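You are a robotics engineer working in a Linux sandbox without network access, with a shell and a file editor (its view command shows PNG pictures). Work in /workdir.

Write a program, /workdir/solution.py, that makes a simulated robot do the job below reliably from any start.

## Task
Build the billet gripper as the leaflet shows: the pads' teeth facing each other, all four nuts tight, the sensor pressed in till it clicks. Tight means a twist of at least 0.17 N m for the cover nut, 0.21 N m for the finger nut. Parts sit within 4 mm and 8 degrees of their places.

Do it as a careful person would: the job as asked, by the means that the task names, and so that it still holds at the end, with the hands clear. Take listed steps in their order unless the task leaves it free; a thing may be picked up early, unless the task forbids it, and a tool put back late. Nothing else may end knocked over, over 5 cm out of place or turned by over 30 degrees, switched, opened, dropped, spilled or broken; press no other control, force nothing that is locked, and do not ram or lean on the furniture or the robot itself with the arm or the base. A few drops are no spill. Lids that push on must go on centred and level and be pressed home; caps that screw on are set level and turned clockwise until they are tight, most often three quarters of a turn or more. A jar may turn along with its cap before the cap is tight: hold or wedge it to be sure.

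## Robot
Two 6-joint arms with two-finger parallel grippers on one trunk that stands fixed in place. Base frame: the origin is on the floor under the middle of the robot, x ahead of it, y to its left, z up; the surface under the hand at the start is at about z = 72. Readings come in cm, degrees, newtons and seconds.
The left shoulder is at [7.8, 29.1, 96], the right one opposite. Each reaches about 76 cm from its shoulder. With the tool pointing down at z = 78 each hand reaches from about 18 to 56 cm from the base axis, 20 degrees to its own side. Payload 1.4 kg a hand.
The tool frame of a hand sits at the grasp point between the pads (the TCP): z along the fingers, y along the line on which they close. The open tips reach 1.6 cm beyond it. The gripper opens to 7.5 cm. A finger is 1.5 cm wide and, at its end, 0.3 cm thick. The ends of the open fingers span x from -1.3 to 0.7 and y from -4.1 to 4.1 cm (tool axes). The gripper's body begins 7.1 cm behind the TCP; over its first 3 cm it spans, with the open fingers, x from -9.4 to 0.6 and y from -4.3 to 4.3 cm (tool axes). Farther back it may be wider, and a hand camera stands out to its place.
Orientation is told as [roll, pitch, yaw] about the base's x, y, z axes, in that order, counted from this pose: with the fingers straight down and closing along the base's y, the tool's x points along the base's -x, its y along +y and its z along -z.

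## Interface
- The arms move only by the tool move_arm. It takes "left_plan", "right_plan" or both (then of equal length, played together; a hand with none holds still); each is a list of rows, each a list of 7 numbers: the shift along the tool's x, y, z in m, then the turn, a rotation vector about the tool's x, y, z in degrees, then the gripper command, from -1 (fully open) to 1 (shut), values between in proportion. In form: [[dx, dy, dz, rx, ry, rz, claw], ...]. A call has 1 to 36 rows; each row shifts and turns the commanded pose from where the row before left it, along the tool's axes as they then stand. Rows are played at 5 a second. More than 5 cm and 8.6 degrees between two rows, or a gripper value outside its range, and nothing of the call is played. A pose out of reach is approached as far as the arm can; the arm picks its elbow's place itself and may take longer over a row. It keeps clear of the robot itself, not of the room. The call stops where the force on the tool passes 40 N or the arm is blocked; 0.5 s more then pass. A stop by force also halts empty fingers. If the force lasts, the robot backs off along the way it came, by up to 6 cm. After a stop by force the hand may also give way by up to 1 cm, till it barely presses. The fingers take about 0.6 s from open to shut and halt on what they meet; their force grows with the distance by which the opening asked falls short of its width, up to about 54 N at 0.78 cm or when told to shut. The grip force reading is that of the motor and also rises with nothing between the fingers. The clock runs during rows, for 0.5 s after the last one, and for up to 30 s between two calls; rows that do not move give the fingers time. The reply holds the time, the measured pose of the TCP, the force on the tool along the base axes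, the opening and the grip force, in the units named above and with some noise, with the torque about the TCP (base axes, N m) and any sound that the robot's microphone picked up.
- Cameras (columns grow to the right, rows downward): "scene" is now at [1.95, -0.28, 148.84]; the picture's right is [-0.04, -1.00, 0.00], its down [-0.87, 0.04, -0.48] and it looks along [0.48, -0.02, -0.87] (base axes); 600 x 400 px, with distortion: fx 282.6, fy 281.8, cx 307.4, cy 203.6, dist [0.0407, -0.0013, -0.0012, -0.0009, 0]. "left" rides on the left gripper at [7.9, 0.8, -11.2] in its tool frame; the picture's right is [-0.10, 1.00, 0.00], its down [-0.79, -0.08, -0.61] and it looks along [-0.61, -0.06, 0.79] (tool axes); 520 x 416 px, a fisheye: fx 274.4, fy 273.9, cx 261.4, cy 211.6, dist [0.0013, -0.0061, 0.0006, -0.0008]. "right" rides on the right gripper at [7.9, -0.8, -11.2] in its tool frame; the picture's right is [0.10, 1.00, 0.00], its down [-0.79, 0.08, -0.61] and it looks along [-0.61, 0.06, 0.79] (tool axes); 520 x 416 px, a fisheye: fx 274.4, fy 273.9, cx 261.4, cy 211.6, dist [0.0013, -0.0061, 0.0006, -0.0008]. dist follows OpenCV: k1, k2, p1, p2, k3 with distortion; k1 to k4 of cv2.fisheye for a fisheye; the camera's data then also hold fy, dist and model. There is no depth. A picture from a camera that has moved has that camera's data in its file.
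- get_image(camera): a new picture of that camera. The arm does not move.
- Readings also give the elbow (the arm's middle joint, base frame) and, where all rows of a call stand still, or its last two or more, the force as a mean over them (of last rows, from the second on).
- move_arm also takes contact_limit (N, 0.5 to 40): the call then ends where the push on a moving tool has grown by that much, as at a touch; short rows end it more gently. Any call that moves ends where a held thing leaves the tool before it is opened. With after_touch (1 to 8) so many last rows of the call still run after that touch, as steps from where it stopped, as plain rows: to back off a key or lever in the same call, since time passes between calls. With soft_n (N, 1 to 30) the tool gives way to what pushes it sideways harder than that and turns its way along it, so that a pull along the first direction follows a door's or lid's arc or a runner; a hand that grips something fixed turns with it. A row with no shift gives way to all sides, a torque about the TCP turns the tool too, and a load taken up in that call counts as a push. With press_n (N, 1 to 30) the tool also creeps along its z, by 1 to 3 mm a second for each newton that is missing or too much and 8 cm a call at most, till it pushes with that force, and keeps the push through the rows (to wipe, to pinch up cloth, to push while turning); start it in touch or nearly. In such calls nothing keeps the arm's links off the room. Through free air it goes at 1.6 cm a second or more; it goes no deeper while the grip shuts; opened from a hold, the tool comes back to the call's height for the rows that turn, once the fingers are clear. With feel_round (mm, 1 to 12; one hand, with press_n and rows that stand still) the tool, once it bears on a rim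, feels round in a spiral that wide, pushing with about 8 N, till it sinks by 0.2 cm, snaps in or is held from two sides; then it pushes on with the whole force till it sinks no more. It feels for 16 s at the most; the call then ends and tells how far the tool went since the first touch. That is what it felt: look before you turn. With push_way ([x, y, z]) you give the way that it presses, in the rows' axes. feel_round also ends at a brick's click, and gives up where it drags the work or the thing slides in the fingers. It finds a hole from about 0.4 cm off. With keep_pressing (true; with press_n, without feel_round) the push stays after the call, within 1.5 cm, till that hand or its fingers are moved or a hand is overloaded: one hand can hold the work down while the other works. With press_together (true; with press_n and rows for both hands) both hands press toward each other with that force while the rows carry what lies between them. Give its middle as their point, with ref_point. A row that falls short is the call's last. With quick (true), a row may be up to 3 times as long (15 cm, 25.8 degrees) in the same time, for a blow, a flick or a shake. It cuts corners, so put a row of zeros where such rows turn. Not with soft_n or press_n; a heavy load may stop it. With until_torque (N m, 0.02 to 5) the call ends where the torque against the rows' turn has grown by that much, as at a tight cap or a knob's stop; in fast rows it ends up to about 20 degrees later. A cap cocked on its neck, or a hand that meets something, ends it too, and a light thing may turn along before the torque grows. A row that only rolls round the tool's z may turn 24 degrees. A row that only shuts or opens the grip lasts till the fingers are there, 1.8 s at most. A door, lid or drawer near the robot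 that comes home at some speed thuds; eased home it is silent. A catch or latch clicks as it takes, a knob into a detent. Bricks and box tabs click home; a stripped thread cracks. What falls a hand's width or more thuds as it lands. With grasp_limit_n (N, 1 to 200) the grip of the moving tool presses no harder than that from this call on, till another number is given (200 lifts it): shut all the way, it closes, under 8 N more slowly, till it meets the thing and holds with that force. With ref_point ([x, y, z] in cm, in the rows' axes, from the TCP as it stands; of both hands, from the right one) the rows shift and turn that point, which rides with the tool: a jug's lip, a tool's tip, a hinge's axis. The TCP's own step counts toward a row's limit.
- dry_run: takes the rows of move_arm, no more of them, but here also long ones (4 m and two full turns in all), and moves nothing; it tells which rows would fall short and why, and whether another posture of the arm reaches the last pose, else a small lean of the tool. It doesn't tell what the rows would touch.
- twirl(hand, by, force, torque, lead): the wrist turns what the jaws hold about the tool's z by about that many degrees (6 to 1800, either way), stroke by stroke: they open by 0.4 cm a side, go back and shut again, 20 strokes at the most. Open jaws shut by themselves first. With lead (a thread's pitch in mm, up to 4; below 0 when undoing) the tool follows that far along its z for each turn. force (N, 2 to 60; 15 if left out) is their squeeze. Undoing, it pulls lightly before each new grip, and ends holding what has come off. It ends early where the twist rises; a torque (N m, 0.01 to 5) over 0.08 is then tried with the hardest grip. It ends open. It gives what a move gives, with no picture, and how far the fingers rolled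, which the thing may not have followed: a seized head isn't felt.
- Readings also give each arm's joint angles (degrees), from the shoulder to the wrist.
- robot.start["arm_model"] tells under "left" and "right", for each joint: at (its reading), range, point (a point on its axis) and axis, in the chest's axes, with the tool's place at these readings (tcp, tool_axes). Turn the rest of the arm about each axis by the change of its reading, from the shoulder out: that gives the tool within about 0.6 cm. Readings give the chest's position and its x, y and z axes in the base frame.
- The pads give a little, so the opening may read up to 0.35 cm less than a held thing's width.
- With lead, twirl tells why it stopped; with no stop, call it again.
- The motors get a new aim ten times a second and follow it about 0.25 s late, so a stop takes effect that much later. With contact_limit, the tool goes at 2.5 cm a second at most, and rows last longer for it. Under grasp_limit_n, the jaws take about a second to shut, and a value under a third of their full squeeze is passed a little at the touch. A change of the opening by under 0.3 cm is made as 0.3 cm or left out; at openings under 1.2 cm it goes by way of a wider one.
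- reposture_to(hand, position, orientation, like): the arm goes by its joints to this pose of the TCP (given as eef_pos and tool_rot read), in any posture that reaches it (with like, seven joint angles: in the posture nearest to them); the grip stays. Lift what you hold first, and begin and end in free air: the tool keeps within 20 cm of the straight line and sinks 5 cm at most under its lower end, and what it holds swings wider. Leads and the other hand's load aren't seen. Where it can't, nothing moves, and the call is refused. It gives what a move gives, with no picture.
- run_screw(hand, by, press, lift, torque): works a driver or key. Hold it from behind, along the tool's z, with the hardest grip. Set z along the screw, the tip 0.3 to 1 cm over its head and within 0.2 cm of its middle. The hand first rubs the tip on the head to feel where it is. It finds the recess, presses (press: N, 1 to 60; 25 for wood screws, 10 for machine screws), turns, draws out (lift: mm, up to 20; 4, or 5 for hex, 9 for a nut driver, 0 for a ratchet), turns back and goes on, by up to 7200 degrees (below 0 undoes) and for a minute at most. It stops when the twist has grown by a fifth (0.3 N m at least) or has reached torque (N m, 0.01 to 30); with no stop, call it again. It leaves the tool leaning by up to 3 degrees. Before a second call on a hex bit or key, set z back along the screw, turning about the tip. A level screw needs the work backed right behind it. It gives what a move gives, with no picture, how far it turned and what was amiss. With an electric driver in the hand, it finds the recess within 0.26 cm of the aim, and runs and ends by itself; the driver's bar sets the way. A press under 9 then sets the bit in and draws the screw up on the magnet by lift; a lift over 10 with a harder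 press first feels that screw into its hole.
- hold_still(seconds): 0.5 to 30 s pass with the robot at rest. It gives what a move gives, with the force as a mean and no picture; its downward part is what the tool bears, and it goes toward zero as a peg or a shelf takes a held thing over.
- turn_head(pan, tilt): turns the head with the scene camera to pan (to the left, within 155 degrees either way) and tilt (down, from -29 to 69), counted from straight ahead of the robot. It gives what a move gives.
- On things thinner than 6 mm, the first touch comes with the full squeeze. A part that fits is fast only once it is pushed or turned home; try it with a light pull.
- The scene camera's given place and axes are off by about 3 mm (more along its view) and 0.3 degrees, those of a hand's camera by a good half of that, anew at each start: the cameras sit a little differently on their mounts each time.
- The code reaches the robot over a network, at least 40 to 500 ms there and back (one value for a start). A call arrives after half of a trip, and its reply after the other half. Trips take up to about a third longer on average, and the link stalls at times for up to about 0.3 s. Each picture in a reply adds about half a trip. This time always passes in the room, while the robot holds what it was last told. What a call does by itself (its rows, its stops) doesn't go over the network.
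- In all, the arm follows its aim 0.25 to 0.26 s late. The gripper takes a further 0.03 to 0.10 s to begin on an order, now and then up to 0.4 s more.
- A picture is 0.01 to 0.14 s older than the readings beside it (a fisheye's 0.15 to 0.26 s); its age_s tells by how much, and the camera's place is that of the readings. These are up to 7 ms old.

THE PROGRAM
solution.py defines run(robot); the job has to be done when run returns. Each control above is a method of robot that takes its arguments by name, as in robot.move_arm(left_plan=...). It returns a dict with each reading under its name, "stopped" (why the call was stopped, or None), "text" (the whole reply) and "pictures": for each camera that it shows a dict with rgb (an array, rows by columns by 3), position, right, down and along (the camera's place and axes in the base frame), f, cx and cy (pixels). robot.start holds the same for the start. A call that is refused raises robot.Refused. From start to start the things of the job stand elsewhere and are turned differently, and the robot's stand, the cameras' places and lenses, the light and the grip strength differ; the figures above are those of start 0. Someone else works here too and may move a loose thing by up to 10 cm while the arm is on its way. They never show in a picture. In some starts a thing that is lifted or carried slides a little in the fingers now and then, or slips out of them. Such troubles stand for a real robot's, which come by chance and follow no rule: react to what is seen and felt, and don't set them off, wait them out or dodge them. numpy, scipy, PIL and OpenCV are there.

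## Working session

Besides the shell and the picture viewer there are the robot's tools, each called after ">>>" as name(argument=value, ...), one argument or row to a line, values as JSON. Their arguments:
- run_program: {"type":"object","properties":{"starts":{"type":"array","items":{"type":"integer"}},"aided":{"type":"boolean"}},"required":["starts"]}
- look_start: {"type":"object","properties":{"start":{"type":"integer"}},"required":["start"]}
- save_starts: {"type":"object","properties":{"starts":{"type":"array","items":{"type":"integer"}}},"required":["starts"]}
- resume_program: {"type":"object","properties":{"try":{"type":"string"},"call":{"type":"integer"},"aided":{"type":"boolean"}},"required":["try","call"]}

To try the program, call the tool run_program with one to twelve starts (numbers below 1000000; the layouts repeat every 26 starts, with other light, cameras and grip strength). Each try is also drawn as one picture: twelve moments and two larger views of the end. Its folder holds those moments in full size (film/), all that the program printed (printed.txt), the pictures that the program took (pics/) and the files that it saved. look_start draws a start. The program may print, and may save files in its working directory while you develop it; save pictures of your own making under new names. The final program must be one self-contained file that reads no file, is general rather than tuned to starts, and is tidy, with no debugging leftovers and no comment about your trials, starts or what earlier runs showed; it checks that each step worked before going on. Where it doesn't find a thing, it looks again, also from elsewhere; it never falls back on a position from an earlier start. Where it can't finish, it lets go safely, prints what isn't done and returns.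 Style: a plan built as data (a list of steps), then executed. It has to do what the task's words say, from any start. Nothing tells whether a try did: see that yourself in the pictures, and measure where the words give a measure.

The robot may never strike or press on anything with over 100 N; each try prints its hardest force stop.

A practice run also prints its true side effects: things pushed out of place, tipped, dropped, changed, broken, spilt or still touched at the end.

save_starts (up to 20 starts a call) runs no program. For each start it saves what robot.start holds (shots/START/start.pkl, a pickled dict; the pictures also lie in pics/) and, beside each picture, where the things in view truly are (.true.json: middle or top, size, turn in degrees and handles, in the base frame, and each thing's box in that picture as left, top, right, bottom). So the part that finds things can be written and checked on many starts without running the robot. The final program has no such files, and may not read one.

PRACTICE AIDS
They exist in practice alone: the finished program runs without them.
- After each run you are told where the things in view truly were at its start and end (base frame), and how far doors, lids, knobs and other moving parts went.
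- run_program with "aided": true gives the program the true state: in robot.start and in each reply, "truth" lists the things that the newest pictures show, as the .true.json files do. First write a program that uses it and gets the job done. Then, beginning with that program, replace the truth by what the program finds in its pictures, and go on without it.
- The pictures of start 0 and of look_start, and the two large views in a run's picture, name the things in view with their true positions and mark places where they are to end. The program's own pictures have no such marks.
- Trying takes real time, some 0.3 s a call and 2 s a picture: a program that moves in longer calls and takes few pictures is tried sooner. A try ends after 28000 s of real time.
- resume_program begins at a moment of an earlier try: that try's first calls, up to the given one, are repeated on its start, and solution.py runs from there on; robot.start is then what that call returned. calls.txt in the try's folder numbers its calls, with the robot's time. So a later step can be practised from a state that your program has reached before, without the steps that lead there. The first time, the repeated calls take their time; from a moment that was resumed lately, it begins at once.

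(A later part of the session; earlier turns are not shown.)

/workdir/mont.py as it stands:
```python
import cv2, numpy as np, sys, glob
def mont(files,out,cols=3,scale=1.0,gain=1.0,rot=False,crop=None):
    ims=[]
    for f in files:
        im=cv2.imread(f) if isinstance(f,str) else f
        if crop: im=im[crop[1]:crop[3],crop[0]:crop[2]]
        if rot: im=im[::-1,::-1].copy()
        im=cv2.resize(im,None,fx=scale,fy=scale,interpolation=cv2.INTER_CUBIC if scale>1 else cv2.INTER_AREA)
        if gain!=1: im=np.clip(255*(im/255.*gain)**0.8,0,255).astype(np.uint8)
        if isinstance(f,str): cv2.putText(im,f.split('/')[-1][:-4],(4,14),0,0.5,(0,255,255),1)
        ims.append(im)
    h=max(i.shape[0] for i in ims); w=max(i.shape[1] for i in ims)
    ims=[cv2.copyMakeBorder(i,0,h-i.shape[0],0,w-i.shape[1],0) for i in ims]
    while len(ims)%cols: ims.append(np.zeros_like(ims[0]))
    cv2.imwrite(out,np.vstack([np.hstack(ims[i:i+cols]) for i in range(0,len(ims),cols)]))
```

```bash
cd /workdir; cat src/2_*; cat src/8_* src/9_*
```

```text
# ---------------------------------------------------------------- shapes

Solid = namedtuple('Solid', 'corners planes colour marks')


def circle(x, y, r, z, n=12):
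    a = np.arange(n) * 2 * np.pi / n
    return np.c_[x + r * np.cos(a), y + r * np.sin(a), np.full(n, z)]


def square(x0, x1, y0, y1, z):
    return np.array([(x0, y0, z), (x1, y0, z), (x1, y1, z), (x0, y1, z)], float)


class Shape:
    """A thing as coloured convex solids, with sample points on the edges that a camera can see."""

    def __init__(self, step=0.15):
        self.step, self.solids, self.cones = step, [], []
        self.points, self.tangents, self.faces = np.zeros((0, 3)), np.zeros((0, 3)), np.zeros((0, 6))

    def add_edge(self, points, tangents, faces=np.zeros(6)):
        self.points = np.vstack([self.points, points])
        self.tangents = np.vstack([self.tangents, np.broadcast_to(tangents, points.shape)])
        self.faces = np.vstack([self.faces, np.tile(faces, (len(points), 1))])

    def line(self, a, b, faces=np.zeros(6)):
        """With the normals of its two faces, the line counts only where it is on the outline."""
        length = np.linalg.norm(b - a)
        n = max(1, round(length / self.step))
        self.add_edge(a + np.outer(np.arange(1, n + 1) / (n + 1), b - a), (b - a) / length, faces)

    def loop(self, corners, outline=0):
        for i, side in enumerate([(-1, 0), (0, -1), (1, 0), (0, 1)]):
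            self.line(corners[i], corners[i - 1], [*side, 0, 0, 0, outline])

    def ring(self, x, y, r, z):
        n = max(12, round(2 * np.pi * r / self.step))
        self.add_edge(circle(x, y, r, z, n), np.cross(UP, circle(0, 0, 1, 0, n)))

    def solid(self, colour, *corners):
        corners = np.vstack(corners)
        self.solids.append(Solid(corners, np.unique(ConvexHull(corners).equations.round(5), axis=0), colour, []))

    def box(self, colour, x0, x1, y0, y1, z0, z1):
        foot, top = square(x0, x1, y0, y1, z0), square(x0, x1, y0, y1, z1)
        self.solid(colour, foot, top)
        self.loop(foot)
        self.loop(top)
        for a, b in zip(foot, top):
            self.line(a, b)

    def rod(self, colour, r, z0, z1, x=0.0, y=0.0, taper=0.0, rims='top foot'):
        self.solid(colour, circle(x, y, r, z0), circle(x, y, r - taper, z1))
        n = max(1, round((z1 - z0) / self.step))
        self.cones.append((x, y, r, taper / (z1 - z0), z0, (np.arange(n) + 0.5) / n * (z1 - z0)))
        if 'top' in rims:
            self.ring(x, y, r - taper, z1)
        if 'foot' in rims:
            self.ring(x, y, r, z0)

    def hole(self, x, y, r, z):
        self.ring(x, y, r, z)
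        self.solids[-1].marks.append((circle(x, y, r, z), None))

    def window(self, corners, colour=None):
        self.loop(corners)
        self.solids[-1].marks.append((corners, colour))

    def corners(self):
        return np.vstack([solid.corners for solid in self.solids])

    def edges(self, eye):
        """Points and directions of the fixed edges and of the round parts' outlines."""
        points, tangents = [self.points], [self.tangents]
        for x, y, r, slope, z0, z in self.cones:
            towards = np.arctan2(eye[1] - y, eye[0] - x)
            half = np.arccos(np.clip((r - slope * (eye[2] - z0)) / np.hypot(eye[0] - x, eye[1] - y), -1, 1))
            for a in (towards - half, towards + half):
                c, s = np.cos(a), np.sin(a)
                points.append(np.c_[x + (r - slope * z) * c, y + (r - slope * z) * s, z0 + z])
                tangents.append(np.tile(np.array([-slope * c, -slope * s, 1]) / np.hypot(1, slope), (len(z), 1)))
        return np.vstack(points), np.vstack(tangents)

    def holds(self, points):
        """Which points lie inside a solid, and not in one of its holes."""
        inside = np.zeros(len(points), bool)
        for solid in self.solids:
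            within = (points @ solid.planes[:, :3].T + solid.planes[:, 3] < 0).all(1)
            for corners, _ in solid.marks:
                within &= ((points < corners.min(0)) | (points > corners.max(0)))[:, :2].any(1)
            inside |= within
        return inside

    def hides(self, points, eye, grow=-0.015):
        """Which points the solids cover, seen from the eye."""
        hidden = np.zeros(len(points), bool)
        for solid in self.solids:
            normals = solid.planes[:, :3].T
            rate = (eye - points) @ normals
            t = (grow - solid.planes[:, 3] - points @ normals) / np.where(np.abs(rate) < 1e-9, 1e-9, rate)
            hidden |= np.where(rate < 0, t, 0).max(1) < np.where(rate >= 0, t, 1).min(1)
        return hidden


PLATE = np.array([5.5, 12, 0.58])
DECK = 7.6


def housing_shape():
    """x points to the back, y to the left; the label and the sensor's bracket are at the front."""
    s = Shape(0.3)
    foot, top = (square(-1, 1, -1, 1, z) * PLATE for z in (0, 1))
    s.solid('teal', foot, top)
    s.loop(foot, -1)
    s.loop(top, 1)
    s.solid('metal', circle(0, 0, 4.1, 0.58), circle(0, 0, 4.1, 1.92))
    s.box('metal', -2.81, 2.81, -10, 10, 1.92, 6.46)
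    s.window(square(-1.3, 1.3, -6.55, 6.55, 6.46), 'dark')
    s.loop(np.array([(-2.83, 2.99, 2.72), (-2.83, 9.05, 2.72), (-2.83, 9.05, 4.45), (-2.83, 2.99, 4.45)]))
    s.box('metal', -5.19, -2.81, -9.41, -7.02, 3.92, 5.84)
    s.hole(-4.09, -8.22, 0.63, 5.84)
    for y in (8.62, -8.62):
        s.rod('metal', 0.25, 6.46, 8.55, y=y, rims='top')
    return s


def block_shape():
    s = Shape(0.2)
    s.box('white', -1.8, 1.8, -2.2, 2.2, 0, 2.15)
    s.hole(0, 0, 0.66, 2.15)
    return s


def piston_shape():
    s = Shape()
    s.rod('yellow', 1.25, 0, 1.5)
    s.rod('yellow', 1.25, 1.5, 3.5, taper=0.675, rims='')
    s.rod('yellow', 0.575, 3.5, 6.62, rims='')
    s.rod('yellow', 0.575, 6.62, 6.8, taper=0.1, rims='top')
    return s


def slider_shape():
    s = Shape()
    s.box('grey', -2.45, 2.45, -1.25, 1.25, 0, 1.85)
    s.box('grey', -1.37, 1.37, -1.05, 1.05, 1.85, 3.05)
    s.box('grey', -0.77, 0.77, -0.77, 0.77, 3.05, 4.35)
    s.rod('grey', 0.36, 4.35, 5.6, rims='top')
    return s


def cover_shape():
    s = Shape(0.25)
    s.box('grey', -10, 10, -2.8, 2.8, 0, 1)
    s.hole(0, 0, 0.69, 1)
    for side in (1, -1):
        s.hole(side * 8.61, 0, 0.36, 1)
        s.window(square(side * 3.95 - 1.66, side * 3.95 + 1.66, -1.19, 1.19, 1))
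    return s


PINS = (-2.74, -4.65)


def finger_shape():
    s = Shape(0.2)
    s.box('blue', -1.39, 1.39, 2.41, 5.55, 0, 1.5)
    s.window(square(-0.86, 0.86, 3.1, 4.82, 1.5))
    s.loop(square(-0.86, 0.86, 3.1, 4.82, 0))
    s.box('blue', -1.08, 1.08, -1.72, 2.41, 0, 1.45)
    s.box('blue', -1.08, 1.08, -5.55, -1.72, 0, 0.55)
    for y in PINS:
        s.rod('grey', 0.23, 0.55, 1.7, y=y, rims='top')
    return s


def pad_shape():
    """The teeth face along x."""
    s = Shape()
    s.box('orange', -1.5, 1.18, -1.7, 1.7, 0, 1.6)
    for y in (0.955, -0.955):
        s.hole(-0.41, y, 0.28, 1.6)
        s.ring(-0.41, y, 0.28, 0)
    s.solid('dark', square(1.18, 1.5, -1.7, 1.7, 0), square(1.18, 1.5, -1.7, 1.7, 1.55))
    return s


def nut_shape(colour, r, height, bore):
    s = Shape()
    s.rod(colour, r, 0.38, height)
    s.hole(0, 0, bore, height)
    s.rod(colour, 0.735 * r, 0, 0.38, rims='foot')
    s.ring(0, 0, bore, 0)
    return s


def sensor_shape():
    """z runs from the end that goes into the bracket to the metal tip."""
    s = Shape(0.12)
    s.rod('green', 0.58, 0.05, 1.78)
    s.rod('grey', 0.83, 1.78, 2.15)
    s.rod('green', 0.69, 2.15, 4.32)
    s.rod('grey', 0.45, 4.32, 5.05)
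    return s


FINGER_OUTLINE = np.array([(0.7, -6.3, 2.45), (0.7, -5.5, 2.45), (0.7, -3, 1.3), (0.7, -1, 0.7), (0.7, 1.1, 0.35),
                           (0.45, 1.6, 0.3), (-0.5, 1.6, 0.3), (-1.3, 0.9, 0.35), (-3.4, -1, 0.7),
                           (-5.6, -3, 1.3), (-8.4, -5.5, 2.45), (-9, -6.3, 2.45)])


def gripper_shape(opening):
    s = Shape()
    for side in (1, -1):
        for outline in (FINGER_OUTLINE[2:-2], FINGER_OUTLINE[[0, 1, 2, -3, -2, -1]]):
            s.solid('dark', [(x, side * (opening / 2 + k * thick), z) for x, z, thick in outline for k in (0, 1)])
    s.solid('dark', square(-9.4, 0.7, -5.2, 5.2, -20), square(-9.4, 0.7, -5.2, 5.2, -6.3))
    return s


def fingertips_shape():
    """The outline of the wide open fingers as the hand's own camera sees it."""
    s = Shape(0.08)
    outline = np.array([(-5.6, 4.19, -3), (-3.4, 3.96, -1), (-1.3, 3.79, 0.9), (-0.45, 3.78, 1.6), (0.49, 3.78, 1.6),
                        (0.53, 4.03, 1.6), (0.7, 4.055, 1), (0.7, 4.37, -1), (0.7, 5.14, -3)])
    for line in (outline, outline * [1, -1, 1]):
        for a, b in zip(line, line[1:]):
            s.line(a, b)
    return s


def resting(shape, attitude):
    """The pose, over the origin, in which a shape with this attitude lies on z = 0."""
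    corners = apply(attitude, shape.corners())
    return pose(np.r_[-(corners.min(0) + corners.max(0))[:2] / 2, -corners[:, 2].min()]) @ attitude


# A grip closes through a point of the thing, along its y turned by `across`, or along its z if `endwise`. A skewed grip lets
# the thing swing round as the jaws shut. `short` is how far over its seat it has to be let go; None: not for seating.
Grip = namedtuple('Grip', 'point across width cost skew short endwise', defaults=(0, 0, 0, False))
ROUND = tuple(range(0, 360, 15))


def edge_grips(x, y, z, across, width, cost=4):
    """Grips to either side of the middle, for a thing at the limit of the reach."""
    return [Grip((side * x, side * y, z), across, width, cost, short=None) for side in (1, -1)]


class Kind:
    """A sort of thing: how it looks, the turns that leave it the same, how it can lie and be held."""

    def __init__(self, name, shape, count=1, spins=(0,), weight=0.0, attitudes=(np.eye(4),), grips=(), nose=(0, 0, 0), lean=0.2):
        self.name, self.shape, self.count, self.spins, self.grips = name, shape, count, spins, grips
        self.colour, self.nose, self.weight, self.lean = shape.solids[0].colour, nose, weight, lean
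        self.rests = [resting(shape, attitude) for attitude in attitudes]
        corners = shape.corners()
        self.middle = (corners.min(0) + corners.max(0)) / 2
        self.size = np.ptp(corners, axis=0)

    def attitude(self, T):
        """The number of the rest that is nearest to this pose."""
        return int(np.argmax([max(rest[2, :3] @ (T @ turn('z', spin))[2, :3] for spin in self.spins) for rest in self.rests]))

    def way_up(self, T):
        """The rests through which the thing can be rolled from this pose to the usual one."""
        k = self.attitude(T)
        return [rest for rest in self.rests[:k + 1] if abs(np.cross(rest[2, :3], self.rests[k][2, :3])[2]) < 0.1]

    def period(self, rest):
        """The turn about the vertical after which the thing looks the same again; 0 if it always does."""
        if abs(rest[2, 2]) < 0.99:
            return 360
        return 0 if self.spins == ROUND else 360 // len(self.spins)


FINGERTIPS = fingertips_shape()
HOUSING = Kind('housing', housing_shape())
BLOCK = Kind('block', block_shape(), spins=(0, 180))
PISTON = Kind('piston', piston_shape(), 1, ROUND, 1.4, [np.eye(4), turn('y', 97.7)], [Grip((0, 0, 5.4), 0, 1.1)])
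SLIDER = Kind('slider', slider_shape(), 2, (0, 180), 2.5, [np.eye(4), turn('x', 90), turn('y', 90), turn('y', 119)], [
    Grip((0, 0, 3.05), 0, 2.1), Grip((0, 0, 3.05), 90, 2.74),
    *(Grip((0, 0, 5.2), across, 0.72, 2, short=None) for across in range(0, 180, 15))])
COVER = Kind('cover', cover_shape(), 1, (0, 180), 2.6, grips=[
    *(Grip((x, 0, 0.9), 0, 5.6, abs(x) / 2) for x in (0, -2, 2, -4, 4)), Grip((0, 0, 1.2), 90, 4.58, 6, short=0.8),
    *edge_grips(6, 0, 1.05, 0, 5.6, 7), *edge_grips(7.5, 0, 1.05, 0, 5.6, 12), *edge_grips(7.8, 0, 1.2, 90, 4.39, 9)])
NUT_ATTITUDES = [np.eye(4), turn('y', 90), turn('y', 180)]
COVER_NUT = Kind('cover nut', nut_shape('dark', 1.165, 1.4, 0.33), 2, ROUND, 0.2, NUT_ATTITUDES, [
    Grip((0, 0, 1.05), 0, 2.4), *edge_grips(0.6, 0, 1.25, 0, 2.4)])
FINGER_ATTITUDES = [np.eye(4), turn('x', 2.2) @ turn('y', 90), turn('x', 2.2) @ turn('y', -90), turn('x', -90), turn('x', -178.6)]
FINGER = Kind('finger', finger_shape(), 2, (0,), 0.6, FINGER_ATTITUDES, nose=(0, 3.96, 0), lean=5, grips=[
    Grip((0, 3.96, 0.95), 90, 2.78), Grip((0, 0.2, 0.95), 90, 2.16, short=None),
    *(Grip((0, 0.2, 0.95), 90, 2.16, 2 + abs(skew) / 20, skew, None) for skew in (-40, -20, 20, 40)),
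    *(Grip((0, PINS[0], 1.45), across, 0.46, 6, short=None) for across in (-30, 0, 30)), Grip((0, PINS[1], 1.45), 0, 0.46, 7, short=None)])
FINGER_NUT = Kind('finger nut', nut_shape('yellow', 1.567, 1.5, 0.42), 2, ROUND, 0.3, NUT_ATTITUDES, [
    Grip((0, 0, 1.05), 0, 3.2), *edge_grips(0.7, 0, 1.3, 0, 3.2)])
PAD = Kind('pad', pad_shape(), 2, (0,), 0.3, [np.eye(4), turn('x', 90), turn('y', 90), turn('y', -90)], nose=(-0.41, 0, 0), grips=[
    Grip((0, 0, 1.0), 90, 3.0), Grip((-0.2, 0, 1.0), 0, 3.4, 0.3), *edge_grips(0, 1.4, 1.4, 90, 3.0), *edge_grips(1.2, 0, 1.4, 0, 3.4),
    *(Grip((0, 0, 1.0), side * across, 4.45, 3 + abs(across - 41) / 10, short=None) for across in (31, 41, 51) for side in (1, -1))])
SENSOR = Kind('sensor', sensor_shape(), 1, ROUND, 0.15, attitudes=[turn('y', 94)], lean=3, grips=[
    Grip((0, 0, 3.3), 0, 1.42), *(Grip((0, 0, 3.3), 0, 1.42, 2 + abs(skew) / 20, skew, None) for skew in (-45, -25, 25, 45)),
    *(Grip((0, 0, z), 0, width, 6 + abs(skew) / 20, skew, None) for z, width in ((0.4, 1.16), (4.75, 0.9)) for skew in (-40, -20, 0, 20, 40)),
    *(Grip((-0.35, y, 2.55), 0, 5.0, 5 + abs(skew) / 10, skew, None, True) for y in (0.4, -0.4) for skew in (-24, -12, 0, 12, 24))])
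PARTS = (PISTON, SLIDER, COVER, COVER_NUT, FINGER, FINGER_NUT, PAD, SENSOR)


# ---------------------------------------------------------------- nuts

TURNS = 6.2
PITCH = {COVER_NUT: 0.1, FINGER_NUT: 0.125}


class Stroke:
    """A hand's hold on a nut, and the headings through which it can turn it clockwise."""

    def __init__(self, arm, held, headings, costs, seat):
        self.arm, self.held, self.headings, self.costs, self.seat = arm, held, headings, costs, seat

    def tool(self, heading, height):
        return pose(self.seat()[:3, 3] + height * UP) @ turn('z', heading) @ self.held

    def sweep(self, start, end, height, lag=(0, 0, 0)):
        way = np.linspace(start, end, 2 + int(abs(end - start) / 7.6))[1:]
        why = self.arm.follow(*(self.arm.reading_for(pose(lag) @ self.tool(heading, height)) for heading in way))
        if why:
            raise Trouble('the %s hand was stopped: %s' % (self.arm.name, why))


def plan_stroke(holds, span, seat, rise, obstacles):
    """Of these arms and tool poses in the nut's frame, the one that turns the nut far with little strain."""
    headings, best = np.arange(180, -181, -5), (-np.inf, None)
    for arm, held in holds:
        tools = np.array([pose(seat()[:3, 3]) @ turn('z', heading) @ held for heading in headings])
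        costs = posture_cost(arm, tools, rise, 3.0)
        free = costs < 6
        free[free] = obstacles.clearance(tools[free], span + 0.9) > 0.02
        for limit in (1.5, 2, 2.5, 3, 4, 6):
            for first, last in np.flatnonzero(np.diff(np.r_[0, free & (costs < limit), 0])).reshape(-1, 2):
                merit = min(5 * (last - first - 1), 170) - 20 * limit
                if merit > best[0] and last - first > 5:
                    best = merit, Stroke(arm, held, headings[first:last], costs[first:last], seat)
    if best[1] is None:
        raise Trouble('there is no room to turn the nut')
    return best[1]


class Builder(Fitter):
    """Does the steps of the plan."""

    def get_ready(self):
        self.survey()
        self.built['housing'] = self.housing
        for arm in self.arms:
            self.calibrate(arm)
            self.park(arm)
        trace('done', self, 0)

    def finish(self):
        """Leaves the hands empty and clear of the work."""
        if any(arm.load or arm.claw > 0.9 for arm in self.arms):
            self.recover()
        self.park(*self.arms)

    def place(self, step, short=0.0):
        """Lowers a part onto its seat, or till it is this far short of it."""
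        if self.reclaim(step, short):
            return
        carry = self.fetch(step)
        lowest = short + carry.grasp.grip.short
        for _ in range(3):
            if self.insert(step, self.line_up(step, carry.arm, carry.target.thing, lowest), lowest):
                return self.leave(step, carry, short)
        raise Trouble('the %s does not go in' % step.name)

    def come_down(self, arm, thing, goal, opening):
        """Brings the open jaws down round a fitted part; `goal` gives the tool's pose from what is known by then."""
        arm.open_to(opening)
        self.travel(arm, shift(z=2.3) @ goal())
        self.look(arm, thing)
        arm.settle(shift(z=2) @ goal(), within=(0.15, 0.4, 2))
        self.reach(arm, goal(), (0.15, 0.25, 2))

    def grip_fitted(self, thing, holds, width):
        """Grips a fitted part in the easiest and most upright of these ways; gives the arm."""
        obstacles, options, tools = self.obstacles(thing), [], thing.pose @ holds
        for arm in self.arms:
            costs = posture_cost(arm, tools, 2.5, 3.0) + np.abs(tilt_of(tools) - 10) / 8
            costs[obstacles.clearance(tools, width + 1.2) < 0.05] = np.inf
            options.append((costs.min(), arm.side, arm, holds[costs.argmin()]))
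        cost, _, arm, held = min(options)
        trace('grip fitted', cost, arm.name, tilt_of(held))
        if not np.isfinite(cost):
            raise Trouble('the %s is out of reach' % thing.step.name)
        self.come_down(arm, thing, lambda: thing.pose @ held, width + 1.2)
        self.squeeze(arm, thing, width)
        return arm

    @staticmethod
    def squeeze(arm, thing, width, force=200):
        arm.set_jaws(0, grasp_limit_n=force)
        if not -0.45 < arm.opening - width < 0.25:
            raise Trouble('the jaws miss the %s' % thing.step.name)

    def fit_pad(self, step):
        """Puts a pad on its finger, and by the pad turns the finger back as far as its nut has dragged it round."""
        self.place(step)
        pad, finger = self.built[step.name], self.built[step.support]
        holds = np.array([aim((0, 0, 1.1), heading, tilt) @ shift(z=-TIP) for heading in (90, -90) for tilt in range(-10, 56, 5)])
        for k in range(4):
            off = (inverse(self.housing.pose) @ pad.pose - place_in_housing(step))[1, 3]
            trace('pad off', off)
            if abs(off) < 0.2 + 0.04 * k:
                return
            arm = self.grip_fitted(pad, holds, 3.0)
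            start, way = apply(arm.tool(), (0, 0, TIP)), -np.sign(off) * self.housing.pose[:3, 1]
            for force in np.arange(2, 14, 0.6):
                arm.push(force * way - 1.5 * UP)
                trace('straighten', force, apply(arm.tool(), (0, 0, TIP)) - start, arm.reply[arm.name + '_force'])
                if (apply(arm.tool(), (0, 0, TIP)) - start) @ way > abs(off) + 0.1 * (k + 1):
                    break
            arm.play(arm.q, pace=0.4)
            self.let_go(arm, 4.2)
            for thing, play in ((self.built[finger.step.support], 1.0), (finger, 2.0), (pad, 0.7)):
                self.settle_in(thing, 0, 0.4, play)
            self.withdraw(arm)
            if not self.confirm(arm, pad):
                raise Trouble('the %s is not seen in its place' % step.name)
        raise Trouble('the %s stays off to one side' % step.name)

    def screw(self, step):
        """Puts a nut on its stud and tightens it."""
        if not self.reclaim(step, TURNS * PITCH[step.kind]):
            self.start_thread(step)
        self.tighten(step)

    @staticmethod
    def find_stud(aim_at, level):
        """Feels the stud's top with the nut held off centre, then taps about until the nut sinks lower than that."""
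        aim_at.poise(level)
        felt = [aim_at.tap(level, (0, 0.4))]
        level = felt[0][2]
        for _ in range(24):
            felt.sort(key=lambda stop: stop[2])
            felt.append(aim_at.tap(level, felt.pop(0)[:2] if felt[0][2] < aim_at.rim - 0.24 else None))
            if felt[-1][2] < aim_at.rim - 0.24:
                return True
        return False

    def start_thread(self, step):
        carry = self.fetch(step)
        arm, nut, thread = carry.arm, carry.arm.load, TURNS * PITCH[step.kind]
        for _ in range(3):
            stroke = plan_stroke([(arm, inverse(nut.pose))], arm.width, lambda: shift(z=thread) @ self.seat(step), step.rise,
                                 self.obstacles())
            easiest = stroke.headings[np.argmin(stroke.costs - stroke.headings / 100)]
            trace('stroke', tilt_of(stroke.held), stroke.headings[[0, -1]], easiest)
            aim_at = self.line_up(step, arm, stroke.tool(easiest, 0) @ nut.pose, thread)
            if gap(stroke.held, inverse(nut.pose))[1] < 10 and self.find_stud(aim_at, step.rise):
                self.park(self.other(arm))
                stroke.held = inverse(nut.pose)
                stroke.sweep(easiest, stroke.headings[0], -0.4)
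                stroke.sweep(*stroke.headings[[0, -1]], -0.6)
                low = aim_at.off()[2]
                trace('turned', aim_at.off())
                aim_at.swing(low + 1.5)
                trace('pulled', aim_at.off())
                if aim_at.off()[2] < low + 0.7:
                    return self.leave(step, carry, thread - 0.05)
            self.knowledge.loosen(nut, spread(0.3, 0, 0.3, 0, 2, 0))
        raise Trouble('the %s does not take the thread' % step.name)

    def tighten(self, step):
        nut, width, pitch = self.built[step.name], step.kind.grips[0].width, PITCH[step.kind]
        height = (inverse(self.seat(step)) @ nut.pose)[2, 3]
        self.settle_in(self.built[step.clamps], 0, 2)
        holds = [(arm, shift(z=0.1) @ grasp.held) for arm in self.arms for grasp in grasps(step.kind)
                 if grasp.grip is step.kind.grips[0] and -11 < tilt_of(grasp.held) < 56]
        stroke = plan_stroke(holds, width, lambda: self.seat(step), 2.5, self.obstacles(nut))
        arm, first, last = stroke.arm, stroke.headings[0], stroke.headings[-1]
        trace('stroke', arm.name, tilt_of(stroke.held), first, last, height)
        self.come_down(arm, nut, lambda: stroke.tool(first, height), width + 1.1)
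        careful, firm, lag = 0, 0, np.zeros(3)
        for _ in range(int(10 * 360 / (first - last))):
            heading, force, tight = first, None, False
            while heading > last and not tight:
                if force != (200 if careful else 35):
                    force = 200 if careful else 35
                    self.squeeze(arm, nut, width, force)
                angle = min(heading - last, 4 if careful else max(15, 360 * (height / pitch - 0.7)))
                stroke.sweep(heading, heading - angle, height)
                heading, height = heading - angle, max(height - pitch * angle / 360, 0)
                trace('stroke', heading, height * 10, arm.opening, arm.twist(), arm.reply[arm.name + '_torque'], arm.miss(stroke.tool(heading, height), (0, 0, TIP))[:3])
                firm += careful and arm.twist() > step.torque + 0.1
                tight = careful and arm.twist() > step.torque + (0.2 if firm < 12 else 0.1)
                careful = 6 if arm.twist() > 0.2 else max(careful - 1, 0)
                self.settle_in(nut, 0 if tight else height)
            self.let_go(arm, width + 1.1)
            if tight:
                self.settle_in(self.built[step.clamps], 0, 0.4, 2)
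                self.withdraw(arm)
                if self.confirm(arm, nut):
                    return
                raise Trouble('the %s is stiff before it is down' % step.name)
            stroke.sweep(last, first, height, lag)
            lag += 0.7 * np.clip(arm.miss(stroke.tool(first, height), (0, 0, TIP))[:3], -0.4, 0.4)
            trace('start', arm.miss(stroke.tool(first, height), (0, 0, TIP))[:3])
            arm.settle(stroke.tool(first, height), within=(0.35, 0.4, 3), tries=3)
        raise Trouble('the %s does not get tight' % step.name)

    def press(self, step):
        """Stands the sensor in its bracket, then takes it from above and presses it in till it clicks."""
        self.place(step, 0.2)
        sensor, width = self.built[step.name], step.kind.grips[0].width
        holds = [aim((0, 0, 4.1), heading, tilt) @ shift(z=-TIP) for heading in range(-180, 180, 10) for tilt in range(-10, 51, 5)]
        arm, clicked = self.grip_fitted(sensor, np.array(holds), width), False
        for force in range(4, 35, 3):
            arm.push(-force * UP)
            trace('push', force, arm.reply[arm.name + '_force'], arm.opening)
            if clicked:
                break
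            clicked = 'snap' in arm.reply['text'] or 'click' in arm.reply['text']
        arm.play(arm.q, pace=0.4)
        self.let_go(arm, width + 1.2)
        self.settle_in(sensor, 0 if clicked else 0.2)
        self.withdraw(arm, 2.5)
        if not (clicked and self.confirm(arm, sensor)):
            raise Trouble('the sensor has not clicked in')

# ---------------------------------------------------------------- the plan

def at(x, y, z, heading=0):
    return shift(x, y, z) @ turn('z', heading)


# The seat is counted in the support's frame; `rise` is how far over it the part first meets the work.
Step = namedtuple('Step', 'name action kind support seat rise clamps torque', defaults=(None, 0))
STEPS = [
    Step('piston', Builder.place, PISTON, 'housing', at(0, 0, 2.7), 3.76),
    Step('left slider', Builder.place, SLIDER, 'housing', at(0, 3.98, 4.5, 90), 1.96),
    Step('right slider', Builder.place, SLIDER, 'housing', at(0, -3.98, 4.5, 90), 1.96),
    Step('cover', Builder.place, COVER, 'housing', at(0, 0, 6.49, 90), 3.1),
    Step('left cover nut', Builder.screw, COVER_NUT, 'housing', at(0, 8.62, 7.5), 1.05, 'cover', 0.17),
    Step('right cover nut', Builder.screw, COVER_NUT, 'housing', at(0, -8.62, 7.5), 1.05, 'cover', 0.17),
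    Step('left finger', Builder.place, FINGER, 'left slider', at(0, 3.96, 3.05, 180), 2.55),
    Step('right finger', Builder.place, FINGER, 'right slider', at(0, 3.96, 3.05, 180), 2.55),
    Step('left finger nut', Builder.screw, FINGER_NUT, 'left slider', at(0, 0, 4.55), 1.1, 'left finger', 0.21),
    Step('right finger nut', Builder.screw, FINGER_NUT, 'right slider', at(0, 0, 4.55), 1.1, 'right finger', 0.21),
    Step('left pad', Builder.fit_pad, PAD, 'left finger', at(0.41, -3.695, 0.55, 0), 1.15),
    Step('right pad', Builder.fit_pad, PAD, 'right finger', at(-0.41, -3.695, 0.55, 180), 1.15),
    Step('sensor', Builder.press, SENSOR, 'housing', at(-4.09, -8.22, 4.15), 1.69),
]


def persist(builder, action, tries=10):
    """Does something, and after each mishap tidies up and does it again."""
    for k in range(tries):
        try:
            if k:
                builder.recover()
            return action()
        except (Trouble, ValueError, builder.robot.Refused) as trouble:
            print('Trouble: %s.' % trouble)
            trace('trouble', builder)
    raise Trouble('gave up after %d tries' % tries)


def run(robot):
    builder, todo = Builder(robot), list(STEPS)
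    try:
        persist(builder, builder.get_ready)
        persist(builder, lambda: builder.clear_for(STEPS))
        while todo:
            persist(builder, lambda: todo[0].action(builder, todo[0]))
            print('Done: %s.' % todo.pop(0).name)
            trace('done', builder, len(STEPS) - len(todo))
    except Trouble as trouble:
        print('Not done: %s (%s).' % (', '.join(step.name for step in todo), trouble))
    try:
        persist(builder, builder.finish, 3)
    except Trouble as trouble:
        print('The hands could not be put away (%s).' % trouble)
```

```bash
cd /workdir; cat dev.py | head -150; grep -n "slider" runs/078_start107/log.txt | head -70 | cut -c1-200
```

```text
"""development helpers: tracing, drawing, state saving"""
import sys,pickle,time,os,traceback
import main
from main import *
np.set_printoptions(precision=2,suppress=True,linewidth=220)
class Spy:
    def __init__(s,robot): s._r=robot; s.calls=0; s.start=robot.start; s.Refused=robot.Refused; s.truth=None; s.npic=0; s.time=0
    def __getattr__(s,n):
        if n.startswith('_'): raise AttributeError(n)
        f=getattr(s._r,n)
        def g(**k):
            r=f(**k); s.calls+=1; s.npic+=n=='get_image'; s.time=r.get('time',s.time)
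            if r.get("truth"): s.truth=r["truth"]
            extra=[l for l in r['text'].split('\n') if not l.startswith(('left','right','chest','head','time','stops so'))]
            if extra and n!='get_image': print('   #%d %s: %s'%(s.calls,n,extra))
            return r
        return g
TRUE={'piston':'piston','slider':'slider','cover':'plate','cover nut':'cover nut','finger':'gripper finger','finger nut':'finger nut','pad':'pad','sensor':'sensor'}
ROUTE=[]; QUIET=set(); SPY=[None]; SAVE=[True]
def overlay(picture,items,size=420,gain=1.4):
    a=np.clip(255*(picture.rgb[:,:,::-1]/255.*gain)**0.8,0,255).astype(np.uint8)
    U=np.vstack([picture.outline(sh,T,o)[1] for sh,T,o in items]+[np.zeros((0,2))]); h,w=a.shape[:2]
    c=(max(0,int(U[:,0].min())-14),max(0,int(U[:,1].min())-14),min(w,int(U[:,0].max())+14),min(h,int(U[:,1].max())+14)) if len(U) else (0,0,w,h)
    k=size/max(c[2]-c[0],c[3]-c[1]); a=cv2.resize(a[c[1]:c[3],c[0]:c[2]],None,fx=k,fy=k,interpolation=cv2.INTER_CUBIC)
    for u in (U-c[:2]+.5)*k-.5: cv2.circle(a,(int(u[0]*16),int(u[1]*16)),13,(0,0,255),-1,cv2.LINE_AA,4)
    return a[::-1,::-1].copy() if picture.fisheye else a
def trace(what,*a):
    c=SPY[0].calls if SPY[0] else 0
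    if what=='measure':
        picture,thing,fit,blur,surprise=a
        if SPY[0] and picture.arm:
            with open('meas.pkl','ab') as f: pickle.dump(dict(c=c,arm=picture.arm.name,q=picture.arm.q,cmd=picture.arm.command,mount=picture.arm.mount,kind=thing.kind.name,held=thing.holder and thing.holder.name,T=fit.pose,told=fit.told,quality=fit.quality,npic=SPY[0].npic),f)
        if thing.kind.name not in QUIET or surprise>3.5 or fit.quality<.55: print('  #%d %s sees %s%s q%.2f n%d blur %.1f surprise %.1f'%(c,picture.arm.name[0] if picture.arm else 'head',thing.kind.name,'(held)' if thing.holder else '',fit.quality,fit.amount,blur,surprise))
        if SAVE[0]:
            os.makedirs('m',exist_ok=True); im=overlay(picture,[(thing.kind.shape,fit.pose,thing)]); cv2.putText(im,'%d q%.2f'%(c,fit.quality),(3,14),0,.5,(0,255,255),1); cv2.imwrite('m/%04d_%s.jpg'%(c,thing.kind.name.replace(' ','')),im)
    elif what=='route': ROUTE.append(a[0]); del ROUTE[:-18]
    elif what=='trouble': save(a[0],'t%d'%c); traceback.print_exc(limit=-4,file=sys.stdout) if 'free way' in str(sys.exc_info()[1]) else 0
    elif what=='done':
        save(a[0],str(a[1]))
        if a[1]==0: stock(a[0])
        else: tru(a[0],TRUE[STEPS[a[1]-1].kind.name])
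    else: print('#%d'%c,what,*[np.round(x,2) if isinstance(x,(float,np.floating)) else x for x in a])
main.trace=trace
def spy(robot): SPY[0]=Spy(robot); return SPY[0]
KINDS={k.name:k for k in PARTS+(HOUSING,BLOCK)}
class P(pickle.Pickler):
    def persistent_id(s,o):
        if isinstance(o,Kind): return o.name
        if isinstance(o,Spy): return 'robot'
        if isinstance(o,Step): return '#'+o.name
class U(pickle.Unpickler):
    def persistent_load(s,i): return SPY[0] if i=='robot' else next(s for s in STEPS if s.name==i[1:]) if i[0]=='#' else KINDS[i]
def save(b,tag):
    with open('state_%s.pkl'%tag,'wb') as f: P(f).dump((b,SPY[0].calls))
    print('== saved',tag,'at call',SPY[0].calls,'time',SPY[0].time,'real %.0f'%(time.time()-T0))
def load(run,tag):
    b,c=U(open('/workdir/runs/%s/state_%s.pkl'%(run,tag),'rb')).load()
    if SPY[0]: SPY[0].calls=c
    K=b.knowledge
    if len(K.errors)<K.SIZE:
        ix=np.r_[0:30,36:66,72:K.SIZE]; e=np.zeros(K.SIZE); e[ix]=K.errors; D=np.zeros((K.SIZE,K.SIZE)); D[np.ix_(ix,ix)]=K.doubt; K.errors,K.doubt=e,D
        b.arms[0].slot=slice(0,36); b.arms[1].slot=slice(36,72)
        for t in K.things: t.slot=slice(t.slot.start+12,t.slot.stop+12)
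    b.knowledge.arms=b.arms; b.__class__=Builder
    for a in b.arms: a.barred=getattr(a,'barred',[]); a.backlash=getattr(a,'backlash',np.zeros(6)); a.rest=aim((22,54*a.side,99),55*a.side,0)
    if not hasattr(b,'paper'): b.paper=np.zeros(EXTENT,bool)
    b.last_seen=getattr(b,'last_seen',{}); b.refuted=getattr(b,'refuted',[]); b.upset=getattr(b,'upset',set())
    for t in b.knowledge.things: t.missed=getattr(t,"missed",[]); t.failures=getattr(t,"failures",0)
    for s in STEPS:
        if s.name in b.built: b.built[s.name].step=s
    return b
def fresh(robot):
    b=Builder(robot); b.survey(); b.built['housing']=b.housing; stock(b)
    for a in b.arms: b.calibrate(a); b.park(a)
    print(b.housing.pose[:3,3],heading(b.housing.pose),[b.knowledge.errors[a.slot][[0,1,2,3,4,5,24,25,26]] for a in b.arms])
    return b
def tru(b,name):
    for t in SPY[0].truth or []:
        if name in t['name']: print('   TRUE',t['name'],t['centre'],t['yaw'],t['tilt'])
def heading(T,k=0): return np.arctan2(T[1,k],T[0,k])/RAD
def stock(b):
    print('stock:','; '.join('%s %.2f %s %.0f'%(t.kind.name,t.score,t.centre().round(1),heading(t.world(),2*(t.kind is SENSOR))) for t in b.knowledge.things))
T0=time.time()

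def meas(run):
    out=[]
    with open('/workdir/runs/%s/meas.pkl'%run,'rb') as f:
        while True:
            try: out.append(pickle.load(f))
            except EOFError: return out

_play=Arm.play; LOUD=[False]
def play(self,*c,**k):
    c0,q0=self.command.copy(),self.q.copy(); r=_play(self,*c,**k)
    with open('play.pkl','ab') as f: pickle.dump(dict(c=SPY[0].calls,arm=self.name,c0=c0,q0=q0,c1=self.command.copy(),q1=self.q.copy(),n=len(c),k=k,load=self.load and self.load.kind.name,force=self.reply[self.name+'_force'],torque=self.reply[self.name+'_torque'],opening=self.opening),f)
    if LOUD[0]: print('   #%d dc'%SPY[0].calls,self.command-c0,'dq',self.q-q0,'lag',self.command-self.q)
    return r
Arm.play=play
def plays(run):
    out=[]
    with open('/workdir/runs/%s/play.pkl'%run,'rb') as f:
        while True:
            try: out.append(pickle.load(f))
            except EOFError: return out
_follow=Arm.follow
def follow(self,*r,**k):
    a=r[-2] if len(r)>1 else self.q; res=_follow(self,*r,**k)
    if r:
      with open('follow.pkl','ab') as f: pickle.dump(dict(c=SPY[0].calls,arm=self.name,a=a,b=r[-1],q=self.q,cmd=self.command,k=k,load=self.load and self.load.kind.name,com=None if self.load is None else apply(self.load.pose,self.load.kind.middle),by=sys._getframe(1).f_code.co_name+'/'+sys._getframe(2).f_code.co_name),f)
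    return res
Arm.follow=follow
def logs(run,name):
    out=[]
    try:
      with open('/workdir/runs/%s/%s.pkl'%(run,name),'rb') as f:
        while True: out.append(pickle.load(f))
    except (EOFError,FileNotFoundError): return out
def snap(b,a,name,point=None,r=70,k=4):
    p=b.picture(a); im=np.clip(255*(p.rgb[:,:,::-1]/255.*1.4)**0.75,0,255).astype(np.uint8)
    if point is not None:
        u=p.project(apply(inverse(b.camera(p)),point)); im=cv2.resize(cv2.getRectSubPix(im,(2*r,2*r),(float(u[0]),float(u[1]))),None,fx=k,fy=k,interpolation=cv2.INTER_CUBIC)
    cv2.imwrite('s_%s.png'%name,im[::-1,::-1] if a else im)

def go(robot,run=None,k=0,upto=13):
    robot=spy(robot); QUIET.update(KINDS)
    if run is None: return main.run(robot)
    b=load(run,str(k))
    if k==0: persist(b,lambda:b.clear_for(STEPS))
    for i in range(k,upto):
        persist(b,lambda:STEPS[i].action(b,STEPS[i])); trace('done',b,i+1)
    if upto==13: b.finish()
    return b

NM={'wedge piston':PISTON,'cover plate':COVER,'jaw slider':SLIDER,'gripper finger':FINGER,'toothed pad':PAD,'cover nut':COVER_NUT,'finger nut':FINGER_NUT,'jaw sensor':SENSOR}
def verdict():
    r=SPY[0]; r.get_image(camera='scene'); T=r.truth or []
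    c=[t for t in T if t['name']=='cover plate']
    if not c: return 'no cover seen'
    h=min((shift(*c[0]['centre'][:2],72)@turn('z',a) for a in (0,-45,45)),key=lambda h:abs((heading(h)+90-c[0]['yaw']+90)%180-90)); out=[]
    for s in STEPS:
        p=apply(h@place_in_housing(s),s.kind.middle); o=[np.array(t['centre'])-p for t in T if NM.get(t['name']) is s.kind]
        d=min(o,key=np.linalg.norm) if o else None
        if d is None or np.linalg.norm(d)>.22: out.append('%s %s'%(s.name,'unseen' if d is None else d.round(1)))
    return '; '.join(out)
def full(robot,*a,**k):
    import resource
    keep=sys.stdout; sys.stdout=open('log.txt','w',buffering=1)
    try: go(robot,*a,**k); v=verdict()
    except Exception: traceback.print_exc(file=sys.stdout); v='CRASH '+traceback.format_exc()[-300:]
    sys.stdout.close(); sys.stdout=keep
4:stock: housing 1.00 [55.8  4.1 76.3] -0; finger nut 0.88 [ 44.3 -25.5  72.7] 0; finger nut 0.87 [ 33.8 -20.7  72.7] 0; pad 0.87 [ 64.1 -32.   72.7] -15; cover 0.84 [57.1 33.2 72.4] 117; cover nut 0.
5:#53 search slider [65.  5. 72.] True [0.72 0.39 0.45]
6:#57 search slider [65. -5. 72.] True [0.67 0.54 0.45]
7:#61 search slider [50.  5. 72.] True [0.67 0.54 0.45]
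8:#63 search slider [20. 50. 72.] True [0.67 0.54 0.45]
9:#65 search slider [60. 20. 72.] True [0.67 0.54 0.45]
10:#69 search slider [50. -5. 72.] True [0.67 0.54 0.45]
11:#73 search slider [25. 55. 72.] True [0.67 0.54 0.45]
12:#75 search slider [45. 15. 72.] True [0.67 0.54 0.45]
13:#77 search slider [75.  5. 72.] True [0.67 0.44]
14:#79 search slider [20.  5. 72.] True [0.67 0.44]
15:#81 search slider [35.  5. 72.] True [0.67 0.44]
16:#85 search slider [20. -5. 72.] True [0.67 0.44]
17:#87 search slider [ 40. -10.  72.] True [0.67 0.44]
18:#91 search slider [50. 25. 72.] True [0.67 0.44]
19:#93 search slider [65. 25. 72.] True [0.67 0.44]
20:#97 search slider [ 45. -15.  72.] True [0.67 0.44]
21:#101 search slider [20. 20. 72.] True [0.67 0.44]
22:#105 search slider [ 75. -10.  72.] True [0.7  0.47]
23:#107 search slider [ 60. -20.  72.] True [0.39 0.47]
24:#111 search slider [75. 20. 72.] True [0.39 0.47]
25:#115 search slider [ 20. -15.  72.] True [0.39 0.47]
26:#119 search slider [30. 15. 72.] True [0.39 0.47]
27:#121 search slider [20. 30. 72.] True [0.39 0.47]
28:#125 search slider [ 50. -25.  72.] True [0.39 0.47 0.48]
29:#127 search slider [ 20. -25.  72.] True [0.39 0.47 0.48]
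30:#131 search slider [20. 40. 72.] True [0.39 0.47 0.48]
31:#133 search slider [55. 35. 72.] True [0.39 0.47 0.48]
32:#137 search slider [ 70. -25.  72.] True [0.66 0.47 0.48]
33:#141 search slider [35. 30. 72.] True [0.66 0.47 0.48]
34:#145 search slider [ 30. -20.  72.] True [0.66 0.47 0.48]
35:#149 search slider [70. 35. 72.] True [0.66 0.47 0.48]
36:#153 search slider [ 55. -30.  72.] True [0.66 0.47 0.5 ]
37:#155 search slider [ 85. -15.  72.] True [0.69 0.47 0.5 ]
38:#159 search slider [45. 40. 72.] True [0.69 0.47 0.5 ]
39:#163 search slider [ 20. -45.  72.] True [0.69 0.47 0.5  0.53]
70:#230 carry slider right 4.36 final Grip(point=(0, 0, 3.05), across=90, width=2.74, cost=0, skew=0, short=0, endwise=False) 50.04 50.0
85:Done: left slider.
87:   TRUE jaw slider [71.9, -1.2, 74.8] 99.0 0
88:   TRUE jaw slider [55.8, 8.0, 79.4] 90.0 0
90:  #269 r sees slider q0.27 n172 blur 11.0 surprise 1.8
91:#269 carry slider none
92:#287 search slider [ 30. -40.  72.] True [0.53 0.38]
93:#291 search slider [65.  5. 72.] True [0.44 0.38]
94:#295 search slider [ 35. -35.  72.] True [0.44 0.44]
95:#297 search slider [ 20. -40.  72.] True [0.44 0.44]
96:#299 search slider [65. -5. 72.] True [0.54 0.44]
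97:#301 search slider [ 20. -30.  72.] True [0.54 0.44]
98:#303 search slider [ 20. -50.  72.] True [0.54 0.44]
99:#305 search slider [ 45. -35.  72.] True [0.54 0.44]
100:#309 search slider [70. 10. 72.] True [0.47 0.44]
101:#313 search slider [ 30. -25.  72.] True [0.47 0.44]
102:#317 search slider [50.  5. 72.] True [0.47 0.44]
103:#319 search slider [20. 50. 72.] True [0.47 0.44]
104:#321 search slider [60. 20. 72.] True [0.47 0.44]
105:#325 search slider [50. -5. 72.] True [0.47 0.44]
106:#329 search slider [25. 55. 72.] True [0.47 0.44]
107:#331 search slider [45. 15. 72.] True [0.47 0.44]
108:#333 search slider [20.  5. 72.] True [0.47 0.44]
109:#337 search slider [ 50. -40.  72.] True [0.47 0.44]
110:#341 search slider [35.  5. 72.] True [0.47 0.44]
111:#345 search slider [20. -5. 72.] True [0.47 0.44]
112:#347 search slider [ 40. -10.  72.] True [0.47 0.44]
113:#351 search slider [50. 25. 72.] True [0.47 0.44]
114:#353 search slider [20. 15. 72.] True [0.47 0.44]
115:#355 search slider [65. 25. 72.] True [0.47 0.44]
116:#359 search slider [ 45. -15.  72.] True [0.47 0.44]
117:#361 search slider [ 75. -10.  72.] True [0.53 0.44]
118:#363 search slider [ 60. -20.  72.] True [0.53 0.44]
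119:#365 search slider [ 20. -15.  72.] True [0.53 0.44]
```

```bash
cd /workdir; cat pp.py; sed -n 4p runs/078_start107/log.txt; python pp.py 078_start107 1 60 4 0.8; ls runs/078_start107/pics | head -60 | tr '\n' ' '
```

```text
import glob,sys
from mont import *
def pics(run,c0,c1):
    f=sorted((x for x in glob.glob('runs/%s/pics/*.png'%run) if not x.split('/')[-1].startswith('000')),key=lambda x:int(x.split('/')[-1].split('_')[0]))
    c=[int(l.split()[0]) for l in open('runs/%s/calls.txt'%run) if 'get_image' in l]
    return [(k,x) for k,x in zip(c[-len(f):],f) if c0<=k<=c1]
if __name__=='__main__':
    p=pics(sys.argv[1],int(sys.argv[2]),int(sys.argv[3])); print([(k,x.split('/')[-1]) for k,x in p])
    mont([x for k,x in p][:12],'v.png',int(sys.argv[4]) if len(sys.argv)>4 else 3,float(sys.argv[5]) if len(sys.argv)>5 else 0.9,1.3,rot=True)
stock: housing 1.00 [55.8  4.1 76.3] -0; finger nut 0.88 [ 44.3 -25.5  72.7] 0; finger nut 0.87 [ 33.8 -20.7  72.7] 0; pad 0.87 [ 64.1 -32.   72.7] -15; cover 0.84 [57.1 33.2 72.4] 117; cover nut 0.84 [37.6  2.6 72.6] 0; piston 0.83 [44.7 18.8 75.3] 0; pad 0.83 [ 54.8 -12.7  72.7] -82; cover nut 0.81 [ 47.3 -16.8  72.6] 0; finger 0.76 [37.2 22.9 72.8] -34; finger 0.70 [66.8 14.2 72.8] 30; sensor 0.67 [44.3 -1.2 72.7] 121; block 0.63 [ 51.4 -28.2  73. ] -1; slider 0.57 [ 71.  -15.7  74.7] 75; slider 0.55 [72.3 -0.5 74.7] 82
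[(1, '001_left.png'), (3, '003_right.png'), (9, '010_scene.png'), (11, '012_scene.png'), (13, '015_left.png'), (15, '017_left.png'), (17, '020_left.png'), (19, '022_left.png'), (21, '025_left.png'), (23, '028_left.png'), (26, '032_left.png'), (30, '038_right.png'), (32, '040_right.png'), (34, '043_right.png'), (36, '046_right.png'), (38, '049_right.png'), (40, '051_right.png'), (42, '054_right.png'), (45, '058_scene.png'), (47, '061_right.png'), (49, '063_right.png'), (53, '068_left.png'), (57, '074_right.png')]
000_left.json 000_left.png 000_right.json 000_right.png 000_scene.json 000_scene.png 001_left.json 001_left.png 003_right.json 003_right.png 010_scene.json 010_scene.png 012_scene.json 012_scene.png 015_left.json 015_left.png 017_left.json 017_left.png 020_left.json 020_left.png 022_left.json 022_left.png 025_left.json 025_left.png 028_left.json 028_left.png 032_left.json 032_left.png 038_right.json 038_right.png 040_right.json 040_right.png 043_right.json 043_right.png 046_right.json 046_right.png 049_right.json 049_right.png 051_right.json 051_right.png 054_right.json 054_right.png 058_scene.json 058_scene.png 061_right.json 061_right.png 063_right.json 063_right.png 068_left.json 068_left.png 074_right.json 074_right.png 079_left.json 079_left.png 081_left.json 081_left.png 084_left.json 084_left.png 089_right.json 089_right.png 
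```

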